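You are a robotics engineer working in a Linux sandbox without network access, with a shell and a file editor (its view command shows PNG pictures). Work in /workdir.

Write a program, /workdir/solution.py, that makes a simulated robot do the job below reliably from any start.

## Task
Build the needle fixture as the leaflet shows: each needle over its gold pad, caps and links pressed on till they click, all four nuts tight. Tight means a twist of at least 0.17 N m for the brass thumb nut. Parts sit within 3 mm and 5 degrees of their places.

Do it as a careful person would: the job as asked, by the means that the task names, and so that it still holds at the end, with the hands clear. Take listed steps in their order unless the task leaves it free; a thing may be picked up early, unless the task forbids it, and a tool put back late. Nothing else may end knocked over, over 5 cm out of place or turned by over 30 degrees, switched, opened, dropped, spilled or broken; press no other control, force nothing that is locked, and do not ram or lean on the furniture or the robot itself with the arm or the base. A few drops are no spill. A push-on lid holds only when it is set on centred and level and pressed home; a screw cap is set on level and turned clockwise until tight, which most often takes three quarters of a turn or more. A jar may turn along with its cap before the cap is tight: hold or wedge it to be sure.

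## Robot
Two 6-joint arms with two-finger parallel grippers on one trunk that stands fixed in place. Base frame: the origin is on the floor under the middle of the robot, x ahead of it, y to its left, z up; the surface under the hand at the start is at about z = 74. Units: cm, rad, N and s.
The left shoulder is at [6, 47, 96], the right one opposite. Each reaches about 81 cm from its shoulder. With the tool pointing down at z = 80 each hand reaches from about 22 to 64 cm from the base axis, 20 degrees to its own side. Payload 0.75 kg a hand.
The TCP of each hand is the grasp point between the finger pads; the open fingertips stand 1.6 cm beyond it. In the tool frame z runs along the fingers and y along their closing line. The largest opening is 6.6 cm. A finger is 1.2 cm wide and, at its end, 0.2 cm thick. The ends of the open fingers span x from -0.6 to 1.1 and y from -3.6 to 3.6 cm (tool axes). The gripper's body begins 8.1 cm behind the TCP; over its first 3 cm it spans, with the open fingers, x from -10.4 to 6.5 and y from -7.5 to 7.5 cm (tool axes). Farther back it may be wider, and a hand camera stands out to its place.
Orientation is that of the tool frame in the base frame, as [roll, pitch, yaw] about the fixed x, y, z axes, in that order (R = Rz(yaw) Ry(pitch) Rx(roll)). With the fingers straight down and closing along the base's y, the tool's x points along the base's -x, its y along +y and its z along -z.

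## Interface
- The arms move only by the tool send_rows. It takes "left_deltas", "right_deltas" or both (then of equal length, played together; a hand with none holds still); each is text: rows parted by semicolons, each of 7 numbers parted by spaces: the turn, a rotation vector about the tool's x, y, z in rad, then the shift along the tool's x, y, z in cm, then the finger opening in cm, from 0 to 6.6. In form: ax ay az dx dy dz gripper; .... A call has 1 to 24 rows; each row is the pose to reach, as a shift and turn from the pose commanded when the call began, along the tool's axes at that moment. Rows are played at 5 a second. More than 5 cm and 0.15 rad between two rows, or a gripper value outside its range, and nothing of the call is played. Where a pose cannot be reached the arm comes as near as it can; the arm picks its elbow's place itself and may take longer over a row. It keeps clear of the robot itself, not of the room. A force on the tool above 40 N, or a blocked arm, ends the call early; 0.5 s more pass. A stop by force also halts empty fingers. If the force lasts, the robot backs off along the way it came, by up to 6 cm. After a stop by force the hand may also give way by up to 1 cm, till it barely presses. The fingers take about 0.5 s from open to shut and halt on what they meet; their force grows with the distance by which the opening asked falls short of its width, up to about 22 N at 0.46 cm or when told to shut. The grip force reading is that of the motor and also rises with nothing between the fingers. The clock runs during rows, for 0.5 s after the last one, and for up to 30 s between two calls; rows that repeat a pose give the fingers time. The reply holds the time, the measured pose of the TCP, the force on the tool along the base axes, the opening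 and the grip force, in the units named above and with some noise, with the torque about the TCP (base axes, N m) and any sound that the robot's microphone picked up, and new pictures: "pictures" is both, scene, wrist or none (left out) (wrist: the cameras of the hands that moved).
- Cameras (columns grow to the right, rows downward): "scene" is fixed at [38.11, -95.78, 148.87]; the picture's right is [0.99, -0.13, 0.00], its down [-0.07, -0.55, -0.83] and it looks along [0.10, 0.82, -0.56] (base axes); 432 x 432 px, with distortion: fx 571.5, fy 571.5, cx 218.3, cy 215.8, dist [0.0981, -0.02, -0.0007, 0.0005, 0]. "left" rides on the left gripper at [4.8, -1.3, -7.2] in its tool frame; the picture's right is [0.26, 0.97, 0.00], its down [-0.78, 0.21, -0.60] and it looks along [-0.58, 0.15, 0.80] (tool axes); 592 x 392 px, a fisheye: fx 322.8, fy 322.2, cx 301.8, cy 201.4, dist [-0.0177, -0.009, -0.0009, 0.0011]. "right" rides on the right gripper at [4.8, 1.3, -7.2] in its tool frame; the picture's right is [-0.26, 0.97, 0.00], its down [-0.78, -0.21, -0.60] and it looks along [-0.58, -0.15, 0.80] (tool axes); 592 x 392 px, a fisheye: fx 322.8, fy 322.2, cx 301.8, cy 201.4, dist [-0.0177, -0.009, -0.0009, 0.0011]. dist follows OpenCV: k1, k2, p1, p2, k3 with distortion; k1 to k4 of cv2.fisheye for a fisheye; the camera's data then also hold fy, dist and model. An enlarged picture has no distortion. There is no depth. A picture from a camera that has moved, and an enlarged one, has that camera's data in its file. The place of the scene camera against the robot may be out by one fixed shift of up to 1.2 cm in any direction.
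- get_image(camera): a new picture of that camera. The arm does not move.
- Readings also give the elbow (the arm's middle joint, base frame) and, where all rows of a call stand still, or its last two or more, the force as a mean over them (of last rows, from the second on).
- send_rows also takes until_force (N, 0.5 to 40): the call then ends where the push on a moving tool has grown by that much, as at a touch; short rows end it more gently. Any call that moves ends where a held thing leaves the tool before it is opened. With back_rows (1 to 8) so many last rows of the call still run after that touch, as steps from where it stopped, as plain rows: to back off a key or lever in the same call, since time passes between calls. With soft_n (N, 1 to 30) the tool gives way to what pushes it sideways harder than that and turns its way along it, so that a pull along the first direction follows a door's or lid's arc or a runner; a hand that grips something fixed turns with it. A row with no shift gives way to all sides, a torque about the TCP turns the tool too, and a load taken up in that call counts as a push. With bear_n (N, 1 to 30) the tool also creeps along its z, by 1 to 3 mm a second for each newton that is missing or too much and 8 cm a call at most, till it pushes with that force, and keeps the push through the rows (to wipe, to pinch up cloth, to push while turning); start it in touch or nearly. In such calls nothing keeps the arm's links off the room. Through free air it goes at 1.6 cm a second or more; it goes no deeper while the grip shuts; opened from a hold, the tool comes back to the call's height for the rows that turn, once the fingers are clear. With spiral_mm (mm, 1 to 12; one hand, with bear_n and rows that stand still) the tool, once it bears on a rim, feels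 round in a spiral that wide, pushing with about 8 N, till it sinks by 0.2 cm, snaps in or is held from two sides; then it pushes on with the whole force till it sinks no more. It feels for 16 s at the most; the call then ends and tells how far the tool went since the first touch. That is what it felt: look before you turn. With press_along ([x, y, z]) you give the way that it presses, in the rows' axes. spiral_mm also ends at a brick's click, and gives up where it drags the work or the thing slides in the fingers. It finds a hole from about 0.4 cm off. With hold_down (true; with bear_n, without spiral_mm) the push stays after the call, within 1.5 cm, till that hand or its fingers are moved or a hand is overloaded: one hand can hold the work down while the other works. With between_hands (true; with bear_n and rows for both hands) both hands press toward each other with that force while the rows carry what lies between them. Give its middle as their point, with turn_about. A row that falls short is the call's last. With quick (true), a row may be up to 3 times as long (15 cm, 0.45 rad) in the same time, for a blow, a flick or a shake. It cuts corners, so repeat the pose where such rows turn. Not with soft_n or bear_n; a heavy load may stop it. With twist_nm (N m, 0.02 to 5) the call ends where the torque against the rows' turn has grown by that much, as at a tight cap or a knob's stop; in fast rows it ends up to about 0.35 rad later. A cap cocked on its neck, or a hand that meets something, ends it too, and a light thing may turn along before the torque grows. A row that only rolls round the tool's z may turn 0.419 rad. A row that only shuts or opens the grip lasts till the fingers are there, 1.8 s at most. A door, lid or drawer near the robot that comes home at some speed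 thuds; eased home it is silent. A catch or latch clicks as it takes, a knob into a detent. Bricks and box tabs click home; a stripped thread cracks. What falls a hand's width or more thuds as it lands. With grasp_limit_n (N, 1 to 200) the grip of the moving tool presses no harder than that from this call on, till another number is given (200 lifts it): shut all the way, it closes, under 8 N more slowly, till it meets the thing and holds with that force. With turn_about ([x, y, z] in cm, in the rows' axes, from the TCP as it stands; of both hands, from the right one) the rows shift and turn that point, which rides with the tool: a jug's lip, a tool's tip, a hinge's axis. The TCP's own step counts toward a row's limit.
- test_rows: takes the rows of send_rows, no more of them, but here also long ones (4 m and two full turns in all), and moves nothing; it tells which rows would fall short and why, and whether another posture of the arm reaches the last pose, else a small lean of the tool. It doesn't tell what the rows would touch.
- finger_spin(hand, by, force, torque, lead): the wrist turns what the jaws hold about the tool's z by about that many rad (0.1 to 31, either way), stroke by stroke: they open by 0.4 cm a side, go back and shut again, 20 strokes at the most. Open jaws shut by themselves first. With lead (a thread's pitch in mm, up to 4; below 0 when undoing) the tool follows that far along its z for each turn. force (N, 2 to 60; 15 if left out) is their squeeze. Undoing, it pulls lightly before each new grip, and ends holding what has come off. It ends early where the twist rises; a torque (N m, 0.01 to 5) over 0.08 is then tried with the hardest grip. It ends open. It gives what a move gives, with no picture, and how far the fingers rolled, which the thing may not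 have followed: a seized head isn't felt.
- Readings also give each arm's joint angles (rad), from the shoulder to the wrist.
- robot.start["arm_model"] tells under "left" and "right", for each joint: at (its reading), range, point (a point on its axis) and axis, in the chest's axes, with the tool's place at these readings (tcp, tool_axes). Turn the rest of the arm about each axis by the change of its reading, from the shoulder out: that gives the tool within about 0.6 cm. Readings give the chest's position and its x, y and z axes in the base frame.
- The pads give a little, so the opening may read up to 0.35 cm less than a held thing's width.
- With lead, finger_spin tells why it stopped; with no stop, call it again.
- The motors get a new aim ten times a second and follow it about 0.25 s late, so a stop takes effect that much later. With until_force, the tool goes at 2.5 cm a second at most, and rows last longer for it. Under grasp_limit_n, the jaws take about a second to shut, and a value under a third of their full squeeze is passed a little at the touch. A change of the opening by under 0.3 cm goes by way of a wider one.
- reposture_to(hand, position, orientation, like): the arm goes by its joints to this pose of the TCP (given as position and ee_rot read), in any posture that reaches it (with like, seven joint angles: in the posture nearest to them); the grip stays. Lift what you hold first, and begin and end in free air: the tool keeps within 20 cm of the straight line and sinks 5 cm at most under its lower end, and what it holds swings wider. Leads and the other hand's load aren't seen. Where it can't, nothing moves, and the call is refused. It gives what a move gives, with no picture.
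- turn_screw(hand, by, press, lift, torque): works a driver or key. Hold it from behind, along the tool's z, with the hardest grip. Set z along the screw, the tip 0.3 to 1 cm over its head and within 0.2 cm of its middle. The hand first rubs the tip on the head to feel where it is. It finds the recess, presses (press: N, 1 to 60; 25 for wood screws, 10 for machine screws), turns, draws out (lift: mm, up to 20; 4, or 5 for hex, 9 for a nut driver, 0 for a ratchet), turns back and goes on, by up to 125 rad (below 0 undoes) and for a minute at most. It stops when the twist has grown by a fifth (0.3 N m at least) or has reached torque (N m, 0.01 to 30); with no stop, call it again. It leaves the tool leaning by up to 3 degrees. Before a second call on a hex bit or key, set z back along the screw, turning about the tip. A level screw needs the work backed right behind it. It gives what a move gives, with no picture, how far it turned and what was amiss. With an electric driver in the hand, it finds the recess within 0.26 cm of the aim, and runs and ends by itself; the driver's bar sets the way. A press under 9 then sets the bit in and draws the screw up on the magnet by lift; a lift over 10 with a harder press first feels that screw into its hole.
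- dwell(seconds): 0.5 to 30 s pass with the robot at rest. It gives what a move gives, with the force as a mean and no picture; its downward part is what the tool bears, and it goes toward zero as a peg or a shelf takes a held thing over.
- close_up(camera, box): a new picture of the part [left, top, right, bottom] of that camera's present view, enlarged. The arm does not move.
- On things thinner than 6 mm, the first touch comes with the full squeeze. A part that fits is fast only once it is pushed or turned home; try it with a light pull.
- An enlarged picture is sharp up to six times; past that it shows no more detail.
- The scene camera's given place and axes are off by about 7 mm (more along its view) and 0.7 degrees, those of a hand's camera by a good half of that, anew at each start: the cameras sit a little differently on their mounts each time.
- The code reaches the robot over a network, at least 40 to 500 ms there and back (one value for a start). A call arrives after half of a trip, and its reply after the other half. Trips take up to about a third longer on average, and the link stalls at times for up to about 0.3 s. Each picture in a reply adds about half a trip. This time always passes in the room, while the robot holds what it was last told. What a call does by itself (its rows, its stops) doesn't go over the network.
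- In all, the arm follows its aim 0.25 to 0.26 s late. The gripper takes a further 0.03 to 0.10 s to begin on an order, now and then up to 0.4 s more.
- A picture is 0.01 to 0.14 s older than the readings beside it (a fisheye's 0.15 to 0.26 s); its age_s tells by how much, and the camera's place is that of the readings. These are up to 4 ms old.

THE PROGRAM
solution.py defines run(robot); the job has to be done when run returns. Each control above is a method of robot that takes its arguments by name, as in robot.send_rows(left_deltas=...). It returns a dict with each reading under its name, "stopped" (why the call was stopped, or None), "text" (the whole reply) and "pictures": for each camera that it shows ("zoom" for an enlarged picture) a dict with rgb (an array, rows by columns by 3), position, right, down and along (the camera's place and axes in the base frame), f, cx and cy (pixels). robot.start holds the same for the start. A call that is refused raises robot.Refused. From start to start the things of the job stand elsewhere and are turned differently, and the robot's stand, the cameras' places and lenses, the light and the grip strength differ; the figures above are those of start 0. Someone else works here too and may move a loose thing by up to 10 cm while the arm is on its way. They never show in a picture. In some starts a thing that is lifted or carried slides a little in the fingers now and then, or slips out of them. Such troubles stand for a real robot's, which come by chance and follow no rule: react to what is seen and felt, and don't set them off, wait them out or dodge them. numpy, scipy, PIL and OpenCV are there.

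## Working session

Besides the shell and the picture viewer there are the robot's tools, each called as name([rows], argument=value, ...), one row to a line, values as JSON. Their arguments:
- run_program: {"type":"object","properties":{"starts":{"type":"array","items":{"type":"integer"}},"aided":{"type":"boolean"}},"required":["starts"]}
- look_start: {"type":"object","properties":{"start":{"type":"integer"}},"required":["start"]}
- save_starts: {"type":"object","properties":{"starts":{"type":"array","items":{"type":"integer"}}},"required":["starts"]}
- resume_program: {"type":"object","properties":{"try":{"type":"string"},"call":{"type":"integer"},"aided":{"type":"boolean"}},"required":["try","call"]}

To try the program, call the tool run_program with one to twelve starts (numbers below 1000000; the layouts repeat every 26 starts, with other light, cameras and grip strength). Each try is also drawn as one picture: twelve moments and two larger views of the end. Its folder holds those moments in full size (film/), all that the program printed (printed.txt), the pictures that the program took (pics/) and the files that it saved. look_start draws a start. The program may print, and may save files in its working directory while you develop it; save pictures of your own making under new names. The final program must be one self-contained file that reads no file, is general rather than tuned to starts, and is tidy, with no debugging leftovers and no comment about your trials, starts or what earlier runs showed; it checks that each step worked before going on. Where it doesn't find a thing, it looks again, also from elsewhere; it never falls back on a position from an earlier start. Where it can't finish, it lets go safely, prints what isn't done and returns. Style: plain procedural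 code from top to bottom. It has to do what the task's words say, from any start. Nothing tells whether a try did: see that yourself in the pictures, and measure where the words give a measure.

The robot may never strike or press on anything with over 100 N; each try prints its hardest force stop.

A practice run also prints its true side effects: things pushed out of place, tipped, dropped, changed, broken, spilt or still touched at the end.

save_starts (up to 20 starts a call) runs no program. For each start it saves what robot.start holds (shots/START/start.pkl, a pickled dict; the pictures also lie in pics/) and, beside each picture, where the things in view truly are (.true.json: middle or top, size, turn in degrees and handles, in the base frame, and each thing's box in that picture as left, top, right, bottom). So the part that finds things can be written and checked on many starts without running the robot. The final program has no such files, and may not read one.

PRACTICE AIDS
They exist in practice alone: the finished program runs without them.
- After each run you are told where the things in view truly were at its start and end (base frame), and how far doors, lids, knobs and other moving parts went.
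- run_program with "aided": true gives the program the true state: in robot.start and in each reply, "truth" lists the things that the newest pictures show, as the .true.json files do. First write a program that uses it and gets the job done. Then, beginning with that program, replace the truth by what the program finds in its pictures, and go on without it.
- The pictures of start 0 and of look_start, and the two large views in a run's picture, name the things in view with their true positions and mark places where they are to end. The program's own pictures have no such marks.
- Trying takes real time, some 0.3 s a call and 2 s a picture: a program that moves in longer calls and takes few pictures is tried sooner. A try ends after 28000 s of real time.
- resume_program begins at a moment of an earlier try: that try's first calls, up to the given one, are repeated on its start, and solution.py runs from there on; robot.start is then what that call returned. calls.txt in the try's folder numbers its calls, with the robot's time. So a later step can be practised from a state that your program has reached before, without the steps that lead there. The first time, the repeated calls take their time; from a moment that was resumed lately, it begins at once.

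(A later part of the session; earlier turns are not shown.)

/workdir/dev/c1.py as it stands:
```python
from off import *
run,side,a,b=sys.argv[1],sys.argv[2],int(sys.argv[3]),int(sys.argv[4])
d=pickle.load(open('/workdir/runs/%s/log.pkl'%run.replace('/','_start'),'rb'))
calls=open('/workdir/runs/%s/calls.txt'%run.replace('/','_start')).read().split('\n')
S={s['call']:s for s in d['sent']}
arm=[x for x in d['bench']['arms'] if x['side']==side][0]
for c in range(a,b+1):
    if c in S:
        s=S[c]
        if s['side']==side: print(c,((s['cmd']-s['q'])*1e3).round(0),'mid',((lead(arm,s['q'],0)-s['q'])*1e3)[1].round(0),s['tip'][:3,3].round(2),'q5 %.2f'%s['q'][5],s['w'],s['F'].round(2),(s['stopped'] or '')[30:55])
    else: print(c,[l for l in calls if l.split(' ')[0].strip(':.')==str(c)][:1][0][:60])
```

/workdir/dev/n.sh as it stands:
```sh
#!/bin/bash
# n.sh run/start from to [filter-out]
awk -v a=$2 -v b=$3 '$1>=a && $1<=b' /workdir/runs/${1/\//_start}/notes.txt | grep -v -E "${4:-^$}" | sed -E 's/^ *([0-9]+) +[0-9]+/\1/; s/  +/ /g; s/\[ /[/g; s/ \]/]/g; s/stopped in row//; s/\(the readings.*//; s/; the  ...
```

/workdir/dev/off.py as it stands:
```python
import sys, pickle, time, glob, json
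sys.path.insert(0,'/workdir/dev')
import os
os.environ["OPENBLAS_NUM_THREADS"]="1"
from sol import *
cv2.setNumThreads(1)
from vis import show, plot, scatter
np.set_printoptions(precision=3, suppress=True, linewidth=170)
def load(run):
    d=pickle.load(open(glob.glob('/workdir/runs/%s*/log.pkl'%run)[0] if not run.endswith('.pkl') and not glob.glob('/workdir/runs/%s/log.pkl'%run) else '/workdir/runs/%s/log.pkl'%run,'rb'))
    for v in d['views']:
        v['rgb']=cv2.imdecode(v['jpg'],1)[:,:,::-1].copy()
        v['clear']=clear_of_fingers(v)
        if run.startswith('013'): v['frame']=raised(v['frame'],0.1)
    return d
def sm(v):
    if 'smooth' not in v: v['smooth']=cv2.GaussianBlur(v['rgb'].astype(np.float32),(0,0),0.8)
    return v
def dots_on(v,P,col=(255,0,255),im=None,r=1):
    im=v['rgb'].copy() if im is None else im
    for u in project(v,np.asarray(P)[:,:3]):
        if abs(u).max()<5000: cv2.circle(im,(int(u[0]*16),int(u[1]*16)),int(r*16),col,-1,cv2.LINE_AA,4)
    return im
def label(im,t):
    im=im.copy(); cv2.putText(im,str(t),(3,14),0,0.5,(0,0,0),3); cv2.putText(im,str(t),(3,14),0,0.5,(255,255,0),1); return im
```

```bash
cd /workdir/dev; python3 c1.py 020/1 right 776 843; echo; python3 c1.py 020/0 right 694 704;  python3 c1.py 020/0 right 745 754
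```

```text
776 [ -1. -34.  -8.  -1.  -2.  -1.] mid -22.0 [44.14 -2.5  78.7 ] q5 -2.74 3.27 [-1.4  -0.6  -3.5   0.11 -0.2  -0.05] 
777 [ -1. -25.  -6.  -0.  -4.  -2.] mid -22.0 [44.11 -2.48 78.71] q5 -2.74 2.32 [-7.5  -6.7   0.5   0.32  0.05 -0.04] 
778 [ -0. -24. -10.  -1.   2.  12.] mid -22.0 [43.99 -2.34 78.65] q5 2.74 2.32 [ 7.4  10.1  -0.2  -0.1  -0.06  0.09] 
779 [ -0. -23. -21.  -0.  10.  -6.] mid -22.0 [44.09 -2.6  78.38] q5 -2.73 3.33 [10.4  12.3  -1.5  -0.15  0.15 -0.01] 
780 [ -0. -25. -15.   0.   3.   0.] mid -22.0 [44.15 -2.56 78.69] q5 -2.73 3.33 [-0.3   0.2  -1.1   0.01  0.   -0.04] 
781 [ -1. -22. -13.  -1.   3.   1.] mid -22.0 [44.13 -2.47 78.7 ] q5 -2.73 2.27 [ 9.8  11.7   1.2  -0.28  0.09  0.02] 
782 [  -2.  -23.   -8.    2.  -14. 2704.] mid -22.0 [43.47 -3.01 78.8 ] q5 0.05 2.26 [-8.2  -8.7  -0.9   0.09  0.07 -0.1 ]  the torque grew by the a
783 [-0. -1. -4.  1. 11. 18.] mid -22.0 [43.48 -2.77 78.61] q5 0.63 3.25 [ 2.9   2.9  -0.8   0.03  0.11 -0.04] 
784 [ -1. -22.   2.  -3.   9.  17.] mid -22.0 [43.99 -2.17 79.42] q5 0.61 3.25 [13.9  16.4  -3.   -0.24  0.07  0.  ] 
785 [  5. -13.  -6.  -0.  13.  19.] mid -22.0 [44.16 -2.46 79.41] q5 0.61 2.3 [12.9  15.1   0.1  -0.09  0.19  0.02] 
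786 [  30.  -13.   -2.   11.    4. 1195.] mid -22.0 [45.5  -3.39 79.55] q5 1.57 0.0 [-1.3  -2.1  -0.5   0.11 -0.09 -0.03] : the held thing left the
787 [ 1.  4.  7. -1. -7.  5.] mid -22.0 [46.08 -3.43 80.  ] q5 -2.75 3.31 [-0.5  -1.    2.9  -0.2   0.09  0.  ] 
788 [ -0.   1. -10.   2.   2.   7.] mid -22.0 [44.25 -2.33 79.59] q5 -2.73 3.31 [-3.1  -5.5  -0.2   0.    0.12  0.02] 
789 [ -2.  -7. -13.   0.   5.   6.] mid -22.0 [44.28 -2.22 79.61] q5 -2.73 0.0 [ 6.8   6.2  -2.2  -0.15  0.06  0.01] 
790 [ -2.  -7. -11.   1.   7.   4.] mid -22.0 [44.35 -2.16 79.65] q5 -2.73 3.56 [10.4  12.   -2.4  -0.25  0.08  0.01] 
791 [  0.  -9. -23.  -1.  14.   2.] mid -22.0 [44.48 -1.99 83.57] q5 -2.73 3.56 [13.8  16.3  -1.   -0.1   0.21  0.02] 
792 [ -0.  -9. -22.   0.  14.   4.] mid -22.0 [44.62 -1.79 84.92] q5 -2.73 3.56 [14.1  16.   -0.6  -0.1   0.18 -0.05] 
793 793 1603.8 s reposture_to
794 [  2. -41.   2.  -0.  -4.   4.] mid -22.0 [42.24 -3.68 88.33] q5 -0.11 6.57 [11.1  11.8  -0.8  -0.07  0.14  0.  ] 
795 [  1. -27.  -6.   2.   2.  -2.] mid -21.0 [42.14 -3.82 88.25] q5 0.01 6.57 [ 4.    6.5  -0.7  -0.08  0.17  0.03] 
796 796 1610.9 s close_up
797 797 1611.2 s close_up
798 [ -0. -20.   7.   2.  -8.  -3.] mid -22.0 [42.37 -3.77 81.9 ] q5 -0.45 3.57 [ 0.9   1.2   1.   -0.13  0.17  0.01] 
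799 [ -2. -20.   6.   2. -10.   1.] mid -21.0 [42.18 -4.08 78.86] q5 -0.45 3.57 [ 2.4   3.    1.1   0.03  0.07 -0.02] 
800 [ -1. -27.  -0.   1.  -5.   4.] mid -21.0 [42.16 -4.11 78.82] q5 -0.46 2.32 [ 1.7   3.6  -0.3   0.03 -0.27 -0.01] 
801 [  -1.  -24.   -9.    3.   -0. 3125.] mid -21.0 [42.08 -4.17 78.73] q5 -0.37 2.29 [-5.8  -6.5   0.1   0.27 -0.04 -0.11]  the torque grew by the a
802 [ 0.  0.  0. -4. -0. 25.] mid -21.0 [41.85 -3.89 78.75] q5 0.63 3.24 [-5.4  -6.6  -0.5   0.09 -0.2   0.04] 
803 [ -2. -26.  -3.  -2.  -4.   7.] mid -21.0 [41.83 -3.85 78.75] q5 0.62 2.26 [-1.2  -2.8  -5.    0.19 -0.07 -0.12] 
804 [-11. -17.  -0.  -9.  14.  89.] mid -22.0 [42.14 -2.58 79.38] q5 2.67 0.01 [-2.5  -3.4  -0.1   0.17 -0.04 -0.03] : the held thing left the
805 [-13.   2.  -2.  -5. -25. -34.] mid -21.0 [41.31 -2.66 79.42] q5 -2.72 3.44 [-2.8  -0.5   8.5  -0.42  0.   -0.36] 
806 [-24.  -6.  -2. -16. -14.  -9.] mid -21.0 [41.3  -2.76 79.41] q5 -2.72 3.3 [-12.3  -10.6   -1.8    0.28   0.06  -0.17] 
807 [  2. -14.  -4.  -0. -23.  -0.] mid -21.0 [42.46 -3.98 79.42] q5 -2.73 0.0 [ 2.1   2.9   2.9  -0.24  0.15 -0.12] 
808 [-10. -12.   2.  -3.  -9.   3.] mid -22.0 [42.21 -3.11 79.72] q5 -2.74 3.24 [-6.   -5.6  -2.5   0.23 -0.03 -0.05] 
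809 [ -0. -12.  -9.   1.   4.   6.] mid -22.0 [42.41 -2.89 83.76] q5 -2.74 3.24 [ 6.9   9.2  -2.3  -0.12  0.06 -0.01] 
810 [  0. -13.  -3.   1.   0.  11.] mid -22.0 [42.67 -2.63 85.19] q5 -2.75 3.24 [ 8.9  11.1  -1.1  -0.27  0.06  0.  ] 
811 811 1645.6 s reposture_to
812 [ -1. -36. -13.   1.   1.   6.] mid -21.0 [41.26 -4.06 88.62] q5 -0.11 6.55 [ 1.7   1.4  -2.5   0.1  -0.11  0.01] 
813 [ -0. -22.  -9.   1.   6.   3.] mid -21.0 [41.28 -4.   88.65] q5 0.00 6.55 [ 7.2   9.3   1.5  -0.22  0.05  0.04] 
814 814 1652.5 s close_up
815 815 1652.9 s close_up
816 [  0. -18.  -8.  -0.   2.   4.] mid -22.0 [44.22 -3.42 81.6 ] q5 -0.48 3.55 [ 6.4   5.3   1.2  -0.16  0.04  0.  ] 
817 [ -2. -16.  -3.   1.  -4.   2.] mid -22.0 [44.12 -3.66 78.88] q5 -0.48 3.55 [ 1.2   0.4   2.3  -0.21  0.06  0.02] 
818 [ -1. -24.  -9.   2.   1.   3.] mid -22.0 [44.1  -3.73 78.72] q5 -0.48 2.24 [ -9.4  -11.4   -0.6    0.3   -0.13  -0.02] 
819 [   1.  -27.   -8.    5.  -16. 3108.] mid -22.0 [43.95 -4.11 78.62] q5 -0.36 2.23 [ 3.6   3.    4.8  -0.13  0.14 -0.21]  the torque grew by the a
820 [ 0.  2. -3. -5. 12. 35.] mid -22.0 [43.83 -3.66 78.61] q5 0.62 3.33 [-7.7  -7.3  -0.1   0.11 -0.19  0.01] 
821 [ -1. -13.  -5.  -4.  18.  26.] mid -22.0 [44.29 -2.81 79.9 ] q5 0.59 3.33 [10.5  12.   -2.1  -0.2   0.13  0.03] 
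822 [  6.  -5. -10.  -3.  16.  29.] mid -22.0 [44.53 -3.19 79.87] q5 0.59 2.26 [-5.3  -6.3   0.7   0.07 -0.15  0.01] 
823 [  26.   -7.   -2.    7.   15. 1523.] mid -22.0 [45.72 -3.81 79.98] q5 1.26 0.0 [-7.5  -8.1  -0.4   0.15 -0.11 -0.05] : the held thing left the
824 [ 0.  1.  2.  2. -2. -8.] mid -22.0 [46.34 -3.85 80.11] q5 -2.74 3.33 [ 3.1   3.4   0.8  -0.01  0.04 -0.01] 
825 [-2.  4.  6.  4. -4. -2.] mid -22.0 [44.73 -2.85 80.29] q5 -2.71 3.33 [-0.7  -1.5   1.   -0.08  0.13 -0.03] 
826 [ 1. -3. -1.  2.  1.  2.] mid -22.0 [44.95 -2.98 80.19] q5 -2.72 0.0 [ 8.2   9.7   3.5  -0.11  0.17 -0.01] 
827 [ 0. -0. -0.  3. -3.  0.] mid -22.0 [44.89 -2.95 80.41] q5 -2.71 3.29 [-6.6  -8.9  -0.7   0.21 -0.12 -0.02] 
828 [  0. -11. -10.   4.   5.   2.] mid -22.0 [45.12 -2.83 84.56] q5 -2.72 3.29 [-2.1  -2.2  -2.5   0.26 -0.08 -0.01] 
829 [  0. -22.   4.  -0.  -5.   1.] mid -22.0 [45.24 -2.69 84.94] q5 -2.72 3.29 [ 0.1   0.8  -4.5   0.1  -0.19 -0.02] 
830 830 1681.5 s reposture_to
831 [  2. -36.  -7.   1.   1.   5.] mid -22.0 [43.31 -3.48 88.86] q5 -0.11 6.58 [10.6  11.8   1.1  -0.08  0.08  0.02] 
832 [ -0. -20. -16.   2.   5.   4.] mid -22.0 [43.19 -3.64 88.59] q5 0.00 6.58 [6.   7.4  1.2  0.03 0.03 0.03] 
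833 833 1688.4 s close_up
834 [  0. -12. -22.   1.   8.  -3.] mid -22.0 [43.83 -3.41 81.53] q5 -0.47 3.59 [ 6.7   8.   -0.2  -0.1   0.19  0.02] 
835 [ -2. -18.  -2.   3.  -0.  -1.] mid -22.0 [43.85 -3.48 78.76] q5 -0.47 3.59 [ 4.5   4.6   0.7  -0.09  0.17  0.  ] 
836 [ -1. -29.  -0.   1.  -4.  -0.] mid -22.0 [43.81 -3.48 78.75] q5 -0.47 2.24 [-3.   -4.   -0.7   0.04 -0.17  0.01] 
837 [   1.  -29.   -2.    3.  -19. 3138.] mid -22.0 [43.68 -3.87 78.71] q5 -0.39 2.29 [-4.1  -5.3   5.   -0.06  0.18 -0.04]  the torque grew by the a
838 [-1. -1. -2. -1. 19. 29.] mid -22.0 [43.68 -3.34 78.59] q5 0.62 3.25 [ 6.5   8.7   0.5  -0.18  0.06  0.11] 
839 [ -1. -16.  -5.  -1.  19.  23.] mid -22.0 [44.01 -2.7  79.75] q5 0.60 3.25 [12.6  15.1  -3.   -0.18  0.08  0.01] 
840 [  4.  -7. -10.  -1.  18.  24.] mid -22.0 [44.2  -3.01 79.73] q5 0.60 2.25 [ 4.7   5.6  -0.3  -0.12  0.17 -0.01] 
841 [  30.   -7.  -10.   10.    9. 1108.] mid -22.0 [45.45 -3.99 79.71] q5 1.67 0.03 [-2.5  -2.5   0.1   0.09  0.02 -0.02] : the held thing left the
842 [  3.   1.  -2.  -1.  10. -16.] mid -22.0 [46.16 -4.09 79.71] q5 -2.73 3.36 [ 8.9  10.6  -0.7  -0.08  0.15 -0.15] 
843 [17.  4.  2.  5. -1.  3.] mid -22.0 [45.34 -3.37 80.29] q5 -2.70 3.31 [ -9.2  -11.8    0.9    0.09  -0.18  -0.03] 

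694 [  2. -21. -10.   2.   2.  -3.] mid -22.0 [49.67 -8.61 78.91] q5 -2.73 2.31 [10.2   7.9   4.1  -0.19  0.19 -0.02] 
695 [  2. -26.  -3.   1.  -4.   8.] mid -22.0 [49.46 -8.41 78.85] q5 2.74 2.31 [ 3.9   4.3  -0.1  -0.2   0.11  0.06] 
696 [  2. -25. -13.   2.   5.  -4.] mid -22.0 [49.6  -8.64 78.62] q5 -2.74 3.28 [ 1.7   1.6  -2.3   0.16 -0.06 -0.02] 
697 [  1. -26. -19.   2.   5.   2.] mid -22.0 [49.46 -8.53 78.89] q5 -2.74 3.28 [-2.1  -2.5  -2.4   0.05 -0.16  0.  ] 
698 [  1. -18. -15.   3.   1.   0.] mid -22.0 [49.52 -8.62 78.93] q5 -2.74 2.31 [-12.2  -10.4    0.4    0.04  -0.2    0.  ] 
699 [    1.   -19.   -14.     3.     5. -2618.] mid -22.0 [49.38 -8.96 78.91] q5 -0.92 2.25 [-4.6  -2.1   0.2   0.17 -0.06 -0.09]  the torque grew by the a
700 [ 0.  0.  1.  1. -2. 16.] mid -22.0 [49.04 -8.76 78.95] q5 0.63 3.26 [ 0.   -0.2   1.   -0.15  0.11  0.02] 
701 [  2. -25.   3.  -0. -14.   9.] mid -22.0 [48.99 -8.75 79.09] q5 0.62 2.23 [-15.4  -13.6  -11.2    0.13  -0.19  -0.04] 
702 [  11.  -23.    1.    4.   -8. 1501.] mid -22.0 [49.53 -8.95 79.15] q5 1.26 2.24 [-4.7  -3.3  -0.2   0.13 -0.16 -0.13]  the torque grew by the a
703 [-0.  0. -0.  1. -1.  7.] mid -22.0 [49.5  -8.98 79.15] q5 1.25 3.56 [-4.5  -3.7  -0.4   0.15 -0.05  0.  ] 
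704 [ -0.  -4. -24.   0.  11.   7.] mid -22.0 [49.65 -8.83 83.23] q5 1.24 3.56 [-2.4  -2.   -3.5   0.06 -0.17 -0.03] 
745 [ -1. -22.  -6.  -0.   3.   4.] mid -20.0 [ 48.12 -12.97  78.92] q5 2.74 2.26 [ 3.4   2.   -0.8  -0.01  0.26  0.02] 
746 [ -0. -22.  -5.   2.   3.  -2.] mid -20.0 [ 48.39 -13.19  78.97] q5 -2.74 3.27 [-0.5   0.1  -0.7   0.01 -0.14  0.04] 
747 [  0. -22.  -4.   4.   2.  -2.] mid -20.0 [ 48.42 -13.24  78.99] q5 -2.74 2.28 [ 5.4   4.7  -0.7  -0.2   0.14  0.  ] 
748 [    3.   -21.    -7.     5.   -11. -2379.] mid -20.0 [ 48.09 -13.99  78.95] q5 -1.16 2.27 [-4.6  -3.4   0.1  -0.05 -0.02 -0.16]  the torque grew by the a
749 [ 0.  0. -1. -1.  5. 27.] mid -20.0 [ 47.73 -13.68  78.94] q5 0.62 3.35 [ 3.3   2.3  -0.1  -0.04  0.11  0.02] 
750 [ -4. -13. -13.  -2.  10.  22.] mid -20.0 [ 47.62 -13.05  78.98] q5 0.60 3.35 [ 1.8   2.   -4.   -0.07 -0.02  0.05] 
751 [  1. -18. -10.  -2.   4.  22.] mid -20.0 [ 47.73 -13.4   79.  ] q5 0.60 2.31 [ 1.3   2.2  -3.2   0.03  0.16 -0.05] 
752 [   2.  -18.   -6.   -1.   -2. 1739.] mid -20.0 [ 47.77 -13.31  79.11] q5 1.03 2.29 [ 0.   -0.4  -0.1  -0.01 -0.07 -0.11]  the torque grew by the a
753 [-0. -0.  0.  0. -0. 15.] mid -20.0 [ 47.77 -13.3   79.11] q5 1.02 3.57 [ 0.9   0.6   0.5  -0.01  0.07  0.03] 
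754 [  0. -17.  -0.  -3.   4.  17.] mid -21.0 [ 48.14 -12.94  82.97] q5 1.00 3.57 [ 8.    6.6  -3.1   0.07 -0.05 -0.02] 
```

```bash
cd /workdir; grep -ln "finger_spin" dev/*.py runs/*/solution.py | head; grep -h "finger_spin" runs/*/calls.txt | wc -l; cat dev/build.sh; cat dev/off.py; cat src/30_camera.py | head -80
```

```text
dev/e12.py
dev/e14.py
runs/015_start17/solution.py
runs/017_start17/solution.py
runs/017_start43/solution.py
12
#!/bin/bash
# usage: build.sh [final | dev files]
cd /workdir
cat src/*.py dev/hook.py > dev/sol.py
if [ "$1" = final ]; then cat src/*.py | grep -v '#D$' > solution.py; else cat src/*.py dev/hook.py $(for f in "$@"; do echo dev/$f; done) > solution.py; fi
python3 -m py_compile solution.py && python3 -m pyflakes solution.py 2>/dev/null; wc -l solution.py
import sys, pickle, time, glob, json
sys.path.insert(0,'/workdir/dev')
import os
os.environ["OPENBLAS_NUM_THREADS"]="1"
from sol import *
cv2.setNumThreads(1)
from vis import show, plot, scatter
np.set_printoptions(precision=3, suppress=True, linewidth=170)
def load(run):
    d=pickle.load(open(glob.glob('/workdir/runs/%s*/log.pkl'%run)[0] if not run.endswith('.pkl') and not glob.glob('/workdir/runs/%s/log.pkl'%run) else '/workdir/runs/%s/log.pkl'%run,'rb'))
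    for v in d['views']:
        v['rgb']=cv2.imdecode(v['jpg'],1)[:,:,::-1].copy()
        v['clear']=clear_of_fingers(v)
        if run.startswith('013'): v['frame']=raised(v['frame'],0.1)
    return d
def sm(v):
    if 'smooth' not in v: v['smooth']=cv2.GaussianBlur(v['rgb'].astype(np.float32),(0,0),0.8)
    return v
def dots_on(v,P,col=(255,0,255),im=None,r=1):
    im=v['rgb'].copy() if im is None else im
    for u in project(v,np.asarray(P)[:,:3]):
        if abs(u).max()<5000: cv2.circle(im,(int(u[0]*16),int(u[1]*16)),int(r*16),col,-1,cv2.LINE_AA,4)
    return im
def label(im,t):
    im=im.copy(); cv2.putText(im,str(t),(3,14),0,0.5,(0,0,0),3); cv2.putText(im,str(t),(3,14),0,0.5,(255,255,0),1); return im


# ---------------------------------------------------------------- pictures

def project(view, points):
    """Pixels of points given in the frame in which view["frame"] is the camera."""
    T = view["frame"]
    X = (np.atleast_2d(points) - T[:3, 3]) @ T[:3, :3]
    if view.get("model") == "fisheye":
        radius = np.hypot(X[:, 0], X[:, 1]) + 1e-9
        angle = np.arctan2(radius, X[:, 2])
        bent = np.polyval(np.r_[view["dist"][::-1], 1], np.minimum(angle, 1.3) ** 2) * angle
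        plane = X[:, :2] * (bent / radius)[:, None]
    else:
        plane = X[:, :2] / np.maximum(X[:, 2:], 1e-3)
    return plane * [view["f"], view.get("fy", view["f"])] + [view["cx"], view["cy"]]


def seen_from(view, T):
    return dict(view, frame=T)


def inside(view, pixels, border=4):
    height, width = view["rgb"].shape[:2]
    return (pixels.min(axis=-1) > border) & (pixels[..., 0] < width - border) & (pixels[..., 1] < height - border)


def sample(image, pixels):
    pixels = np.clip(pixels, -1e4, 1e4).astype(np.float32)
    return cv2.remap(image, pixels[..., 0], pixels[..., 1], cv2.INTER_LINEAR, borderMode=cv2.BORDER_REPLICATE)


def look(robot, arm, points=None, least=50):
    """A picture from the hand's camera, enlarged to hold the given points."""
    if points is None:
        picture = robot.get_image(camera=arm["side"])["pictures"][arm["side"]]
    else:
        pixels = project(dict(arm["lens"], frame=true_camera(arm, arm["q"])), points)
        size = np.array(arm["size"])
        pixels = np.clip(pixels, 0, size)
        half = np.clip(np.ptp(pixels, axis=0).max() / 2, least, size.min() / 2 - 1)
        middle = np.clip((pixels.min(axis=0) + pixels.max(axis=0)) / 2, half, size - half)
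        box = np.r_[middle - half, middle + half].round().astype(int).tolist()
        picture = robot.close_up(camera=arm["side"], box=box)["pictures"]["zoom"]
    read = picture_frame(picture)
    if len(arm["mounts"]) < 8:
        arm["mounts"].append(inv(forward(arm, arm["q"])[0]) @ read)
        arm["mount"] = frame(np.median([T[:3, 3] for T in arm["mounts"]], axis=0),
                             squared_up(sum(T[:3, :3] for T in arm["mounts"])))
    arm["q"] = read_joints(arm, read @ inv(arm["mount"]), arm["q"])
    return new_view(picture, arm, true_camera(arm, arm["q"]))


def new_view(picture, arm, camera):
    view = {key: picture[key] for key in ("rgb", "f", "fy", "cx", "cy", "dist", "model") if key in picture}
    view.update(read=picture_frame(picture), q=arm["q"], frame=camera, tip=arm["tip"], width=arm["width"])
    view["clear"] = clear_of_fingers(view)
    return view


def finger_points(points, side, width):
    return np.array(points) * [1, side, 1] + [0, side * width / 2, 0]


def clear_of_fingers(view):
    """For each pixel, the angle to the nearest finger or border of the picture."""
    mask = np.zeros(view["rgb"].shape[:2], np.uint8)
    own = seen_from(view, inv(view["tip"]))
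    for side in (-1, 1):
        for hull in FINGER_HULLS:
            corners = finger_points(hull, side, view["width"])
            cloud = corners[:, None] + np.linspace(0, 1, 6)[:, None, None, None] * (corners - corners[:, None])
            pixels = np.clip(project(own, cloud.reshape(-1, 3)), -4000, 4000)
            cv2.fillConvexPoly(mask, cv2.convexHull(pixels.astype(np.int32)), 1)
    mask[[0, -1]] = mask[:, [0, -1]] = 1
    return cv2.distanceTransform(1 - mask, cv2.DIST_L2, 3) / view["f"]


def shown(view, pixels, margin=0.012):
    return sample(view["clear"], pixels if pixels.ndim == 3 else pixels[None]).reshape(pixels.shape[:-1]) > margin
```

```bash
cd /workdir; W=170 dev/n.sh 020/9 600 781 "settle|dots"
```

```text
600 at grip [-0.02 -0.02 0.1]
601 shut 1.58 of 1.79
605 in hand #121 [0.79 0.74 0.73 0.7] w 1.58 [0.08 0.01 0.13 0.2 -0.3 -1.4]
609 in hand #122 [0.8 0.74 0.73 0.71] w 1.58 [0.09 0.01 0.13 0.2 -0.3 -1.5]
609 off [0.01 -0.01 1.9]
610 sink to 1.00 [-0.07 -0.07 0.96] w 1.58 F [-9. -10. 1.] Mz -0.01 
611 sink to 0.30 [-0.08 -0.01 0.33] w 1.58 F [-11. -12. -0.] Mz -0.03 
612 sink to -0.05 [-0.04 -0. 0.04] w 1.58 F [2. 3. 6.] Mz 0.01 
616 check #123 0.80 [-0.05 -0.03 0.] [-0. 0. -0.2] truth [2.2 1.8 2.2]
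616 FITTED yellow arm
616 direct green arm inf
616 relay cost 4.1
616 take green arm left [57.5 23.4 75.2] lean 36 w 1.79 cost 0.0
622 seen #124 0.91 [-0.02 -0.01 -0.02] [-0.2 -0.2 -0.1]
625 at grip [0.1 -0.3 0.51]
626 TROUBLE the fingers didn't get hold of the green arm
626 direct green arm inf
626 relay cost 8.5
626 take green arm left [57.5 23.4 75.2] lean 36 w 1.79 cost 0.0
628 seen #125 0.89 [0.03 0.01 -0.] [-0.1 -0.1 0.1]
631 at grip [-0.03 -0.4 0.52]
632 TROUBLE the fingers didn't get hold of the green arm
632 search green arm 2
641 inspect green arm 0.78 -> 0.81 [57.5 23.4 75.2] lean 28
641 direct green arm inf
641 relay cost 4.2
641 take green arm left [57.5 23.4 75.2] lean 36 w 1.79 cost 0.0
644 seen #130 0.91 [0. -0.03 -0.02] [-0.1 -0.2 -0.1]
647 at grip [0.12 -0.33 0.49]
648 TROUBLE the fingers didn't get hold of the green arm
648 direct green arm inf
648 relay cost 8.2
648 take green arm left [57.5 23.3 75.2] lean 36 w 1.79 cost 0.0
650 seen #131 0.90 [-0.02 0. -0.01] [0. 0. 0.1]
653 at grip [-0.04 -0.18 0.41]
654 shut 1.60 of 1.79
655 put green arm [39.2 6.1 74.1] lean 9 cost 2.0
657 in hand #132 [0.88 0.84 0.82 0.77] w 1.60 [0.18 0.03 0.22 0.8 0. -2.5]
658 down [0.02 -0.04 0.07]
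660 direct green arm 1.0
660 take green arm right [41. 8.8 74.5] lean 17 w 1.79 cost 0.0
665 seen #133 0.88 [0.23 -0.24 -0.01] [0. -0.1 -2.1]
668 at grip [0.01 -0.07 0.09]
669 shut 1.57 of 1.79
671 TROUBLE  20 (right hand): the held thing left the tool
672 search green arm 2
682 inspect green arm 0.67 -> 0.79 [45.8 -4.2 74.7] lean 12
682 direct green arm 3.9
682 take green arm right [45.8 -4.2 74.7] lean 5 w 1.79 cost 0.0
684 seen #138 0.74 [0.07 -0.01 0.01] [-0.2 -0.1 -0.1]
687 at grip [0.08 -0.12 0.]
688 shut 1.56 of 1.79
691 in hand #139 [0.89 0.85 0.84 0.8] w 1.56 [0.02 0.01 -0.1 -0.4 0.3 -1.4]
695 in hand #140 [0.79 0.77 0.77 0.73] w 1.56 [0.01 0. -0.1 -0.5 0.3 -1.5]
695 off [-0.03 -0. 2.04]
696 sink to 1.00 [-0. 0.06 0.91] w 1.56 F [-0. -1. 0.] Mz -0.02 
697 sink to 0.30 [-0. 0. 0.17] w 1.56 F [-2. -2. 1.] Mz -0.05 
698 sink to -0.05 [0.03 0.03 0.07] w 1.56 F [0. 1. 2.] Mz -0.07 
702 check #141 0.85 [-0.07 -0.05 -0.] [0. 0. -0.] truth [2.3 -1.7 3.4]
702 FITTED green arm
702 direct black arm inf
702 relay cost 4.5
702 take black arm left [50.9 26.6 76.] lean 9 w 1.79 cost 0.0
707 seen #142 0.71 [0.04 -0.01 -0.02] [-0.2 -0. 0.2]
710 at grip [0.01 0.16 -0.09]
711 shut 1.68 of 1.79
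712 put black arm [38.8 3.7 74.1] lean 9 cost 1.3
715 in hand #143 [0.65 0.62 0.61 0.58] w 1.68 [-0.06 0.04 -0.09 0.1 -0. 0.5]
716 down [0.09 -0.1 0.08]
718 direct black arm 0.8
718 take black arm right [39.7 7.3 74.6] lean 9 w 1.79 cost 0.0
723 seen #144 0.77 [0.17 -0.02 0.01] [0. 0.2 -0.3]
726 at grip [-0.05 -0.05 0.03]
727 shut 1.57 of 1.79
730 in hand #145 [0.74 0.68 0.67 0.67] w 1.57 [0.15 0. 0.06 0. -0. -1.]
737 in hand #146 [0.64 0.63 0.62 0.6] w 1.57 [0.14 0.01 0.06 0. -0. -1.1]
737 off [0.15 0.04 1.99]
741 in hand #147 [0.7 0.62 0.61 0.63] w 1.57 [0.12 0.01 0.06 0. -0. -1.2]
741 off [0.18 0.09 2.11]
748 in hand #148 [0.71 0.66 0.65 0.65] w 1.57 [0.11 0. 0.06 0. -0. -1.1]
748 off [0.14 -0.02 1.98]
749 sink to 1.00 [0.1 0.04 1.59] w 1.57 F [-8. -7. 9.] Mz 0.01 
757 in hand #149 [0.68 0.64 0.63 0.63] w 1.57 [0.14 0.01 0.06 0. -0. -1.1]
757 off [0.13 0.07 2.17]
758 sink to 1.00 [0.1 0.13 1.58] w 1.57 F [-5. -4. 9.] Mz 0.04 
759 wiggled [0.17 0.2 1.6] w 1.57 F [-1. -0. 1.] Mz -0.01 
767 in hand #150 [0.65 0.63 0.62 0.63] w 1.57 [0.14 0.01 0.06 0. -0. -1.1]
767 off [0.1 0.06 2.19]
768 sink to 1.00 [0.11 0.15 1.56] w 1.57 F [-2. -0. 10.] Mz 0.00 
769 wiggled [0.3 0.36 1.61] w 1.57 F [6. 6. 4.] Mz 0.03 
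774 in hand #151 [0.67 0.64 0.63 0.63] w 1.57 [0.15 -0. 0.06 0. -0. -0.8]
774 off [0.04 -0.07 2.26]
775 sink to 1.00 [-0.06 0.04 1.03] w 1.57 F [-6. -5. 2.] Mz -0.02 
776 sink to 0.30 [-0.06 0.06 0.24] w 1.57 F [1. 1. 2.] Mz 0.09 
777 sink to -0.05 [-0.02 0.03 0.05] w 1.57 F [-2. -3. 4.] Mz -0.03 
781 check #152 0.73 [-0.08 -0.07 -0.] [0. -0. 0.1] truth [2.3 -5.2 2.2]
781 FITTED black arm
781 direct nut 0.5
781 take nut right [52.3 -16.8 74.9] lean 0 w 2.38 cost 0.0
```

```bash
cd /workdir; cat dev/e14.py | head -90; cat runs/017_start17/printed.txt | cut -c1-260 | tail -50
```

```text
def roll(robot, R, by, step, grip, **options):
    n = int(np.ceil(abs(by) / step))
    rows = ["0 0 %.3f 0 0 0 %.2f" % (by * (i + 1) / n, grip) for i in range(n)]
    q5 = R["q"][5]
    r = robot.send_rows(right_deltas=";".join(rows + rows[-1:]), pictures="none", **options)
    take_reply(R, r); R["grip"] = grip
    R["aim"] = R["aim"] @ frame(R=rot_z(round(by, 3)))
    return r
def nut_truth(robot, R, c):
    look(robot, R, ball(c + [0, 0, 2], 3))
    for t in robot.last.get("truth") or []:
        if "nut" in t["name"] and t["centre"][2] > 77: print("      truth", t["centre"], t["yaw"], t["tilt"], t["foot_top_z"])

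VAR = [0]
def axis_at(R):
    return true_tip(R) @ frame((-0.35, 0, 0))
def xspin(robot, R, bench, c):
    print("  axis off", (axis_at(R)[:3, 3] - c))
    if VAR[0] == 0:
      for i in range(12):
        by = 2.75 - R["q"][5]
        r = roll(robot, R, by, 0.41, 0, twist_nm=0.1)
        print("  stroke %.2f q5 %.2f" % (by, R["q"][5]), r["clock"], (axis_at(R)[:3, 3] - c), st(R))
        if r["stopped"]:
            break
        if i % 3 == 0: nut_truth(robot, R, c)
        r = roll(robot, R, 0.001, 0.41, 3.3)
        r = roll(robot, R, -2.75 - R["q"][5], 0.41, 3.3)
        play(robot, R, [read_joints(R, raised(R["aim"], -0.04), R["q"])], 0)
      nut_truth(robot, R, c)
      for tq in (0.2, 0.3):
        r = robot.finger_spin(hand="right", by=2.0, force=15, torque=tq, lead=1.0)
        take_reply(R, r); print("  spin", r["clock"], (axis_at(R)[:3, 3] - c), st(R))
        nut_truth(robot, R, c)
    else:
      for k in (dict(lead=1.0), dict(), dict(lead=1.0, force=8)):
        r = robot.finger_spin(hand="right", by=7.0, **k)
        take_reply(R, r); print("  spin", k, r["clock"], (axis_at(R)[:3, 3] - c), st(R))
        nut_truth(robot, R, c)
    VAR[0] += 1
    r = robot.send_rows(right_deltas="0 0 0 0 0 -2 4;0 0 0 0 0 -4 4", pictures="none"); take_reply(R, r); R["grip"] = 4
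    take_command(robot, R, R["q"])

def body(robot, arms, bench):
    startup(robot, arms, bench)
    R = arms["right"]
    parts = true_parts(robot, bench, R)
    def take(k):
        i = [p["kind"] for p in parts].index(k)
        return xpick(robot, R, bench, parts.pop(i))
    xplace(robot, R, bench, "nut", take("nut"), flat_frame(5.2, -7.2, 2.4), 1.6, depth=0.3)
    xplace(robot, R, bench, "nut", take("nut"), flat_frame(5.2, -2.4, 2.4), 1.6, depth=0.3)
    glide(robot, R, raised(true_tip(R), 5))
  held [-0.39  -0.01   0.258]
  axis off [0.031 0.002 1.765]
  stroke 2.75 q5 2.75 72.2 [ 0.054 -0.029  1.721] tip [ 56.135 -24.129  79.204] w 2.23 ff 23.1 F [6.  1.8 4.5] M [-0.05  0.3   0.03] None | 
      truth [55.7, -23.8, 79.9] 3.0 0 [78.9, 80.9]
  stroke 5.49 q5 2.74 84.8 [ 0.023 -0.041  1.531] tip [ 56.102 -24.139  79.014] w 2.29 ff 23.7 F [2.5 0.3 2.2] M [-0.13  0.1   0.03] None | 
  stroke 5.50 q5 2.75 96.3 [-0.247 -0.282  1.279] tip [ 55.833 -24.381  78.757] w 2.26 ff 24.0 F [4.3 1.2 4.1] M [-0.05  0.14  0.04] None | 
  stroke 5.49 q5 2.73 106.1 [-0.082 -0.095  1.333] tip [ 55.994 -24.19   78.814] w 2.29 ff 24.1 F [-4.7 -2.   0.8] M [-0.08  0.09  0.07] None | 
      truth [55.5, -23.9, 79.7] 142.0 0 [78.7, 80.7]
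  stroke 5.50 q5 2.74 117.1 [-0.154 -0.176  1.191] tip [ 55.924 -24.272  78.671] w 2.22 ff 24.1 F [-1.5 -0.2 -0.5] M [ 0.04 -0.11  0.02] None | 
  stroke 5.49 q5 2.73 127.4 [-0.104 -0.099  1.262] tip [ 55.972 -24.194  78.743] w 2.29 ff 23.9 F [-9.9 -4.3 -0.4] M [ 0.   -0.09  0.08] None | 
  stroke 5.50 q5 2.75 138.5 [-0.104 -0.063  1.143] tip [ 55.977 -24.162  78.625] w 2.26 ff 23.7 F [ 1.9  0.9 -0.6] M [-0.06  0.17  0.03] None | 
      truth [55.5, -23.9, 79.4] -83.0 0 [78.4, 80.4]
  stroke 5.50 q5 -0.56 147.2 [-0.236 -0.186  1.155] tip [ 55.419 -24.837  78.636] w 2.25 ff 23.7 F [-0.5  0.4  0.1] M [-0.04  0.05 -0.23] stopped in row 7 (right hand): the torque grew by the amount asked; the commanded pose is now the measured one | stopped i
      truth [55.5, -23.9, 79.4] 160.0 0 [78.4, 80.4]
  spin 158.6 [-0.336 -0.316  1.136] tip [ 55.267 -24.927  78.62 ] w 3.61 ff 0.0 F [1.8 1.4 0.5] M [-0.16  0.18  0.04] the twist at the wrist rose to the torque asked for | fingers rolled: 0.209 / strokes: 2 / stopped: the twist at the wrist rose to the torque 
      truth [55.5, -23.9, 79.4] 160.0 0 [78.4, 80.4]
  spin 185.8 [-1.02   1.592  1.076] tip [ 54.648 -22.463  78.554] w 0.00 ff 18.6 F [-1.8 -0.9  0. ] M [-0.05 -0.05  0.01] the grip shut on nothing | fingers rolled: 1.117 / strokes: 2 / stopped: the grip shut on nothing
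      truth [55.6, -23.9, 79.4] 161.0 0 [78.4, 80.4]
  truth fixture base [ 0.  -0.2  1.4] [20.0, 15.0, 5.1] -91.0 0 [74.0, 79.1]
  truth brass thumb nut [ 5.1 -7.4  4.3] [2.4, 2.4, 2.0] 161.0 0 [78.4, 80.4]
nut seen [0.74 1.  ] [ 0.046  0.037 -0.01 ]
  at grip [0.089 0.022 0.069] tip [ 36.349 -16.626  74.309] w 4.02 ff 0.0 F [ 0.2 -1.5  1.8] M [-0.11  0.23 -0.02] None | 
  shut tip [ 36.234 -16.611  74.312] w 2.28 ff 23.7 F [-1.3 -1.1  2.3] M [-0.05  0.13 -0.03] None | 
  up tip [ 36.216 -16.578  83.086] w 2.28 ff 23.7 F [ 2.   2.  -4.4] M [ 0.01 -0.12  0.04] None | 
  in hand [0.776 0.985] moved [ 0.038  0.046 -0.019] [-0.208  0.731 -0.002]
  dots 33 goal off [-0.024 -0.29   0.023] [ 0.091  0.025 -0.563]
  in hand [0.784 0.806] moved [ 0.003 -0.007  0.021] [ 0.041 -0.23   0.001]
  off [-0.     0.171  2.035]
    settle [-0.141  0.014 -0.157] [ 2.246  1.858  1.8   -2.186  1.567 -0.637]
    settle [-0.08  -0.098 -0.397] [-0.903  5.413  3.129  0.167 -2.965  2.736]
    settle [-0.184 -0.193 -0.407] [-2.646  4.954  4.467  3.263  1.888 -0.152]
  dots 33 goal off [-0.208 -0.465 -0.002] [ 0.025  0.052 -1.501]
  in hand [0.792 0.834] moved [-0.114  0.008  0.023] [ 0.047 -0.175  0.   ]
  off [0.069 0.047 1.483]
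   down [0.076 0.037 1.513] tip [ 55.436 -20.052  79.356] w 2.31 ff 23.6 F [11.1  6.7 -2.5] M [-0.08  0.2   0.02] None | 
  held [-0.395  0.001  0.348]
  axis off [0.023 0.027 1.855]
  spin {'lead': 1.0} 257.8 [-0.258 -0.205 -0.194] tip [ 55.745 -19.918  77.312] w 1.78 ff 12.4 F [-1.8 -0.2 -0.6] M [ 0.02 -0.23  0.05] the arm has no room for the strokes | fingers rolled: 2.67 / strokes: 5 / stopped: the arm has no room for the strokes
      truth [55.4, -24.1, 79.4] 160.0 0 [78.4, 80.4]
      truth [55.5, -19.3, 80.0] -37.0 0 [79.0, 81.0]
  spin {} 305.5 [-0.054 -0.012 -1.398] tip [ 55.949 -19.726  76.105] w 1.30 ff 15.0 F [3.7 0.6 1.5] M [-0.03  0.26 -0.02] the grip shut on nothing | fingers rolled: 2.827 / strokes: 4 / stopped: the grip shut on nothing
      truth [55.2, -24.2, 79.4] 159.0 0 [78.4, 80.4]
      truth [55.4, -19.4, 79.9] 157.0 0 [78.9, 80.9]
  spin {'lead': 1.0, 'force': 8} 355.2 [-1.35   0.007 -1.283] tip [ 54.098 -19.668  76.226] w 6.48 ff 0.0 F [ 0.2 -0.7  2.8] M [ 0.3  -0.28  0.02] the force on the tool changed by as much as was asked; the commanded pose is now the measured one | stopped: the 
      truth [56.1, -25.3, 79.4] 155.0 0 [78.4, 80.4]
      truth [56.6, -20.5, 79.9] 156.0 0 [78.9, 80.9]
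  truth fixture base [ 1.2 -1.1  1.4] [20.0, 15.0, 5.1] -96.0 0 [74.0, 79.1]
  truth brass thumb nut [ 5.6 -8.8  4.3] [2.4, 2.4, 2.0] 155.0 0 [78.4, 80.4]
  truth brass thumb nut [ 6.1 -4.   4.8] [2.4, 2.4, 2.0] 156.0 0 [78.9, 80.9]
{'reposture_to': [4.0, 7.0, 9.0], 'send_rows': [74.0, 191.0, 2943.0], 'get_image': [1.0, 2.0, 0.0], 'close_up': [29.0, 65.0, 0.0], 'finger_spin': [5.0, 182.0, 1263.0]} cpu 18
```

```bash
cd /workdir/dev; cat s1.py; python3 s1.py 400 4 020/9:124,131,132,133,136,137,138,139,140,141,152,125
```

```text
from off import *
# usage: s1.py size cols run:n,n,n run:tag ...
size,cols=int(sys.argv[1]),int(sys.argv[2]); ims=[]
for arg in sys.argv[3:]:
    run,sel=arg.split(':')[:2]; raw=arg.count(':')>1
    d=pickle.load(open('/workdir/runs/%s/log.pkl'%run.replace('/','_start'),'rb'))
    for v in d['views']:
        if (sel[0].isdigit() and str(v['n']) in sel.split(',')) or (not sel[0].isdigit() and sel in v['tag']):
            v['rgb']=cv2.imdecode(v['jpg'],1)[:,:,::-1].copy(); im=v['rgb']
            if 'fit' in v:
                k,T=v['fit']
                if raw:
                    c=cut_out(dict(v,clear=np.ones(im.shape[:2],np.float32)),apply(T,middle_of(SHAPES[k])),radius_of(SHAPES[k])+float(arg.split(':')[2]),size/2/(radius_of(SHAPES[k])+float(arg.split(':')[2])))
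                    c['rgb']=c['rgb'].clip(0,255).astype(np.uint8); v=dict(v,**c); v.pop('model',0); v.pop('fy',0)
                im=dots_on(v,edges_from(SHAPES[k],T,v['frame'][:3,3]),r=1.0)
            ims.append(label(cv2.resize(im,(size,size*im.shape[0]//im.shape[1]),interpolation=cv2.INTER_AREA),'%s %d %s'%(run,v['n'],v['tag'])))
show(ims,cols)
```

View /workdir/pics/m.png

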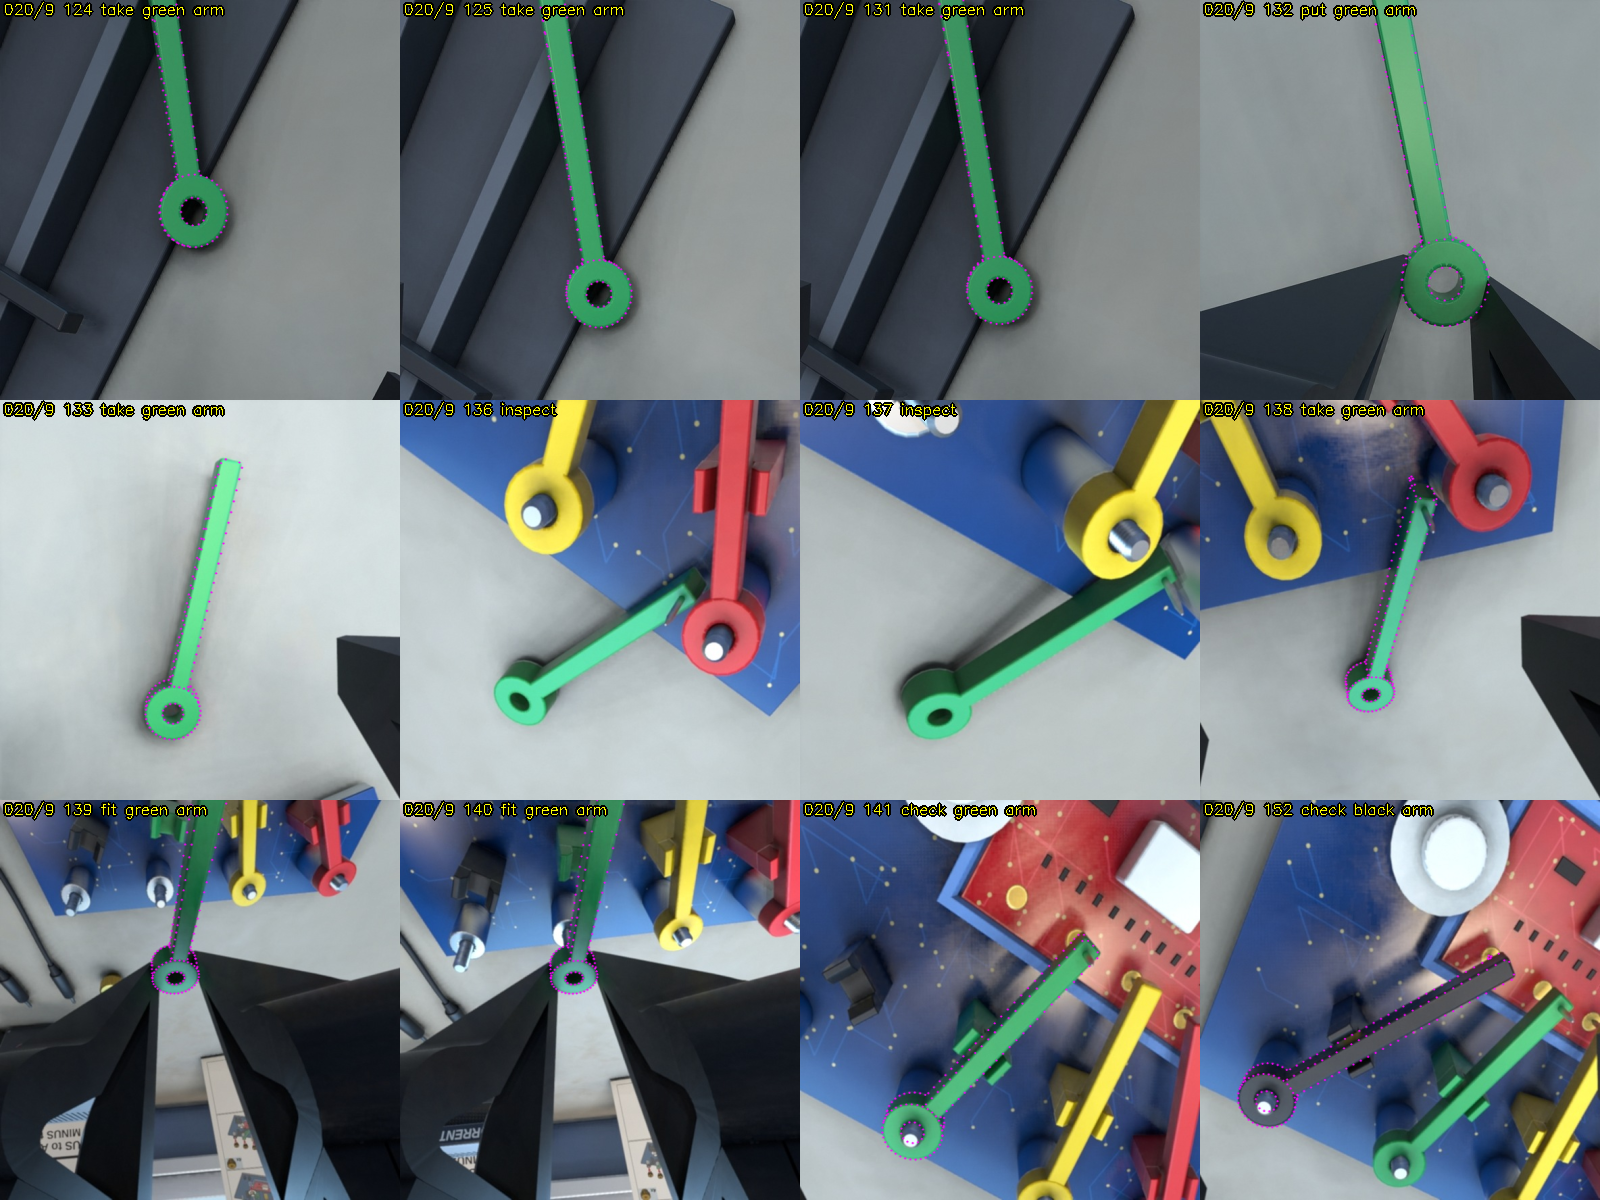

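```bash
cd /workdir; for s in 0 5 13 3 1 12 4 9; do echo "== $s"; awk '/ take |put |drag plan/{t=$3" "$4" "$5} /direct/{t2=$4} /TROUBLE/{ $2=""; print t " :: " $0}' runs/020_start$s/notes.txt | sed -E 's/TROUBLE //; s/stopped in row//; s/; the commanded.*//; s/\(the readings.*//' | cut -c1-110 | awk '{k=$0; gsub(/[0-9]+/,"",k); if (k==p) n++; else {if (n) print "     x" n; n=0; print}; p=k} END{if(n) print "     x" n}'; done
```

```text
== 0
take pillar right :: 437   9 (right hand): the force on the tool passed its limit at 40 N 
== 5
take board right :: 126   19 (right hand): the force on the tool passed its limit at 40 N 
take pillar right :: 214  the fingers didn't get hold of the pillar
take pillar right :: 217  the pillar isn't where it was
drag plan 5.5 :: 226   24 (right hand): the held thing left the tool
     x1
take black link :: 349  the black link isn't where it was
== 13
put yellow arm :: 95   9 (left hand): the held thing left the tool
put yellow arm :: 510  something lies where the yellow arm was to go
put yellow arm :: 513   9 (left hand): the force on the tool passed its limit at 40 N 
     x1
put yellow arm :: 519   5 (left hand): the held thing left the tool
take yellow arm :: 585  the fingers didn't get hold of the yellow arm
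     x7
== 3
put green arm :: 546   16 (left hand): the held thing left the tool
take black arm :: 565  the black arm isn't where it was
put black arm :: 632   8 (left hand): the force on the tool passed its limit at 42 N 
     x11
put black arm :: 690   7 (left hand): the held thing left the tool
take black arm :: 726  out of the left arm's reach
take black arm :: 733  the fingers didn't get hold of the black arm
     x1
== 1
take nest left :: 112  the fingers didn't get hold of the nest
drag plan 40.6 :: 246   24 (right hand): the held thing left the tool
     x5
take nut right :: 851  the nut isn't in place
put nut [ :: 859   8 (right hand): the held thing left the tool
take nut right :: 938  the nut won't go in
     x7
take nut right :: 1373   5 (right hand): the held thing left the tool
     x2
== 12
take nest right :: 108  the nest sits askew in the fingers
take nest right :: 116  the nest isn't where it was
take red link :: 275  the fingers didn't get hold of the red link
     x1
take black link :: 331  the black link isn't where it was
== 4
take board right :: 143   20 (right hand): the force on the tool passed its limit at 40 N 
take nut right :: 191  the fingers didn't get hold of the nut
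take nut right :: 194  the nut isn't where it was
drag plan 5.5 :: 226   17 (right hand): the held thing left the tool
drag plan 4.7 :: 252  the fingers didn't get hold of the base
take nut right :: 767  out of the right arm's reach
     x2
take nut right :: 773  the nut isn't in place
== 9
put pillar [ :: 227   8 (right hand): the held thing left the tool
take pillar left :: 437  the pillar won't go in
take green arm :: 626  the fingers didn't get hold of the green arm
     x2
take green arm :: 671   20 (right hand): the held thing left the tool
```

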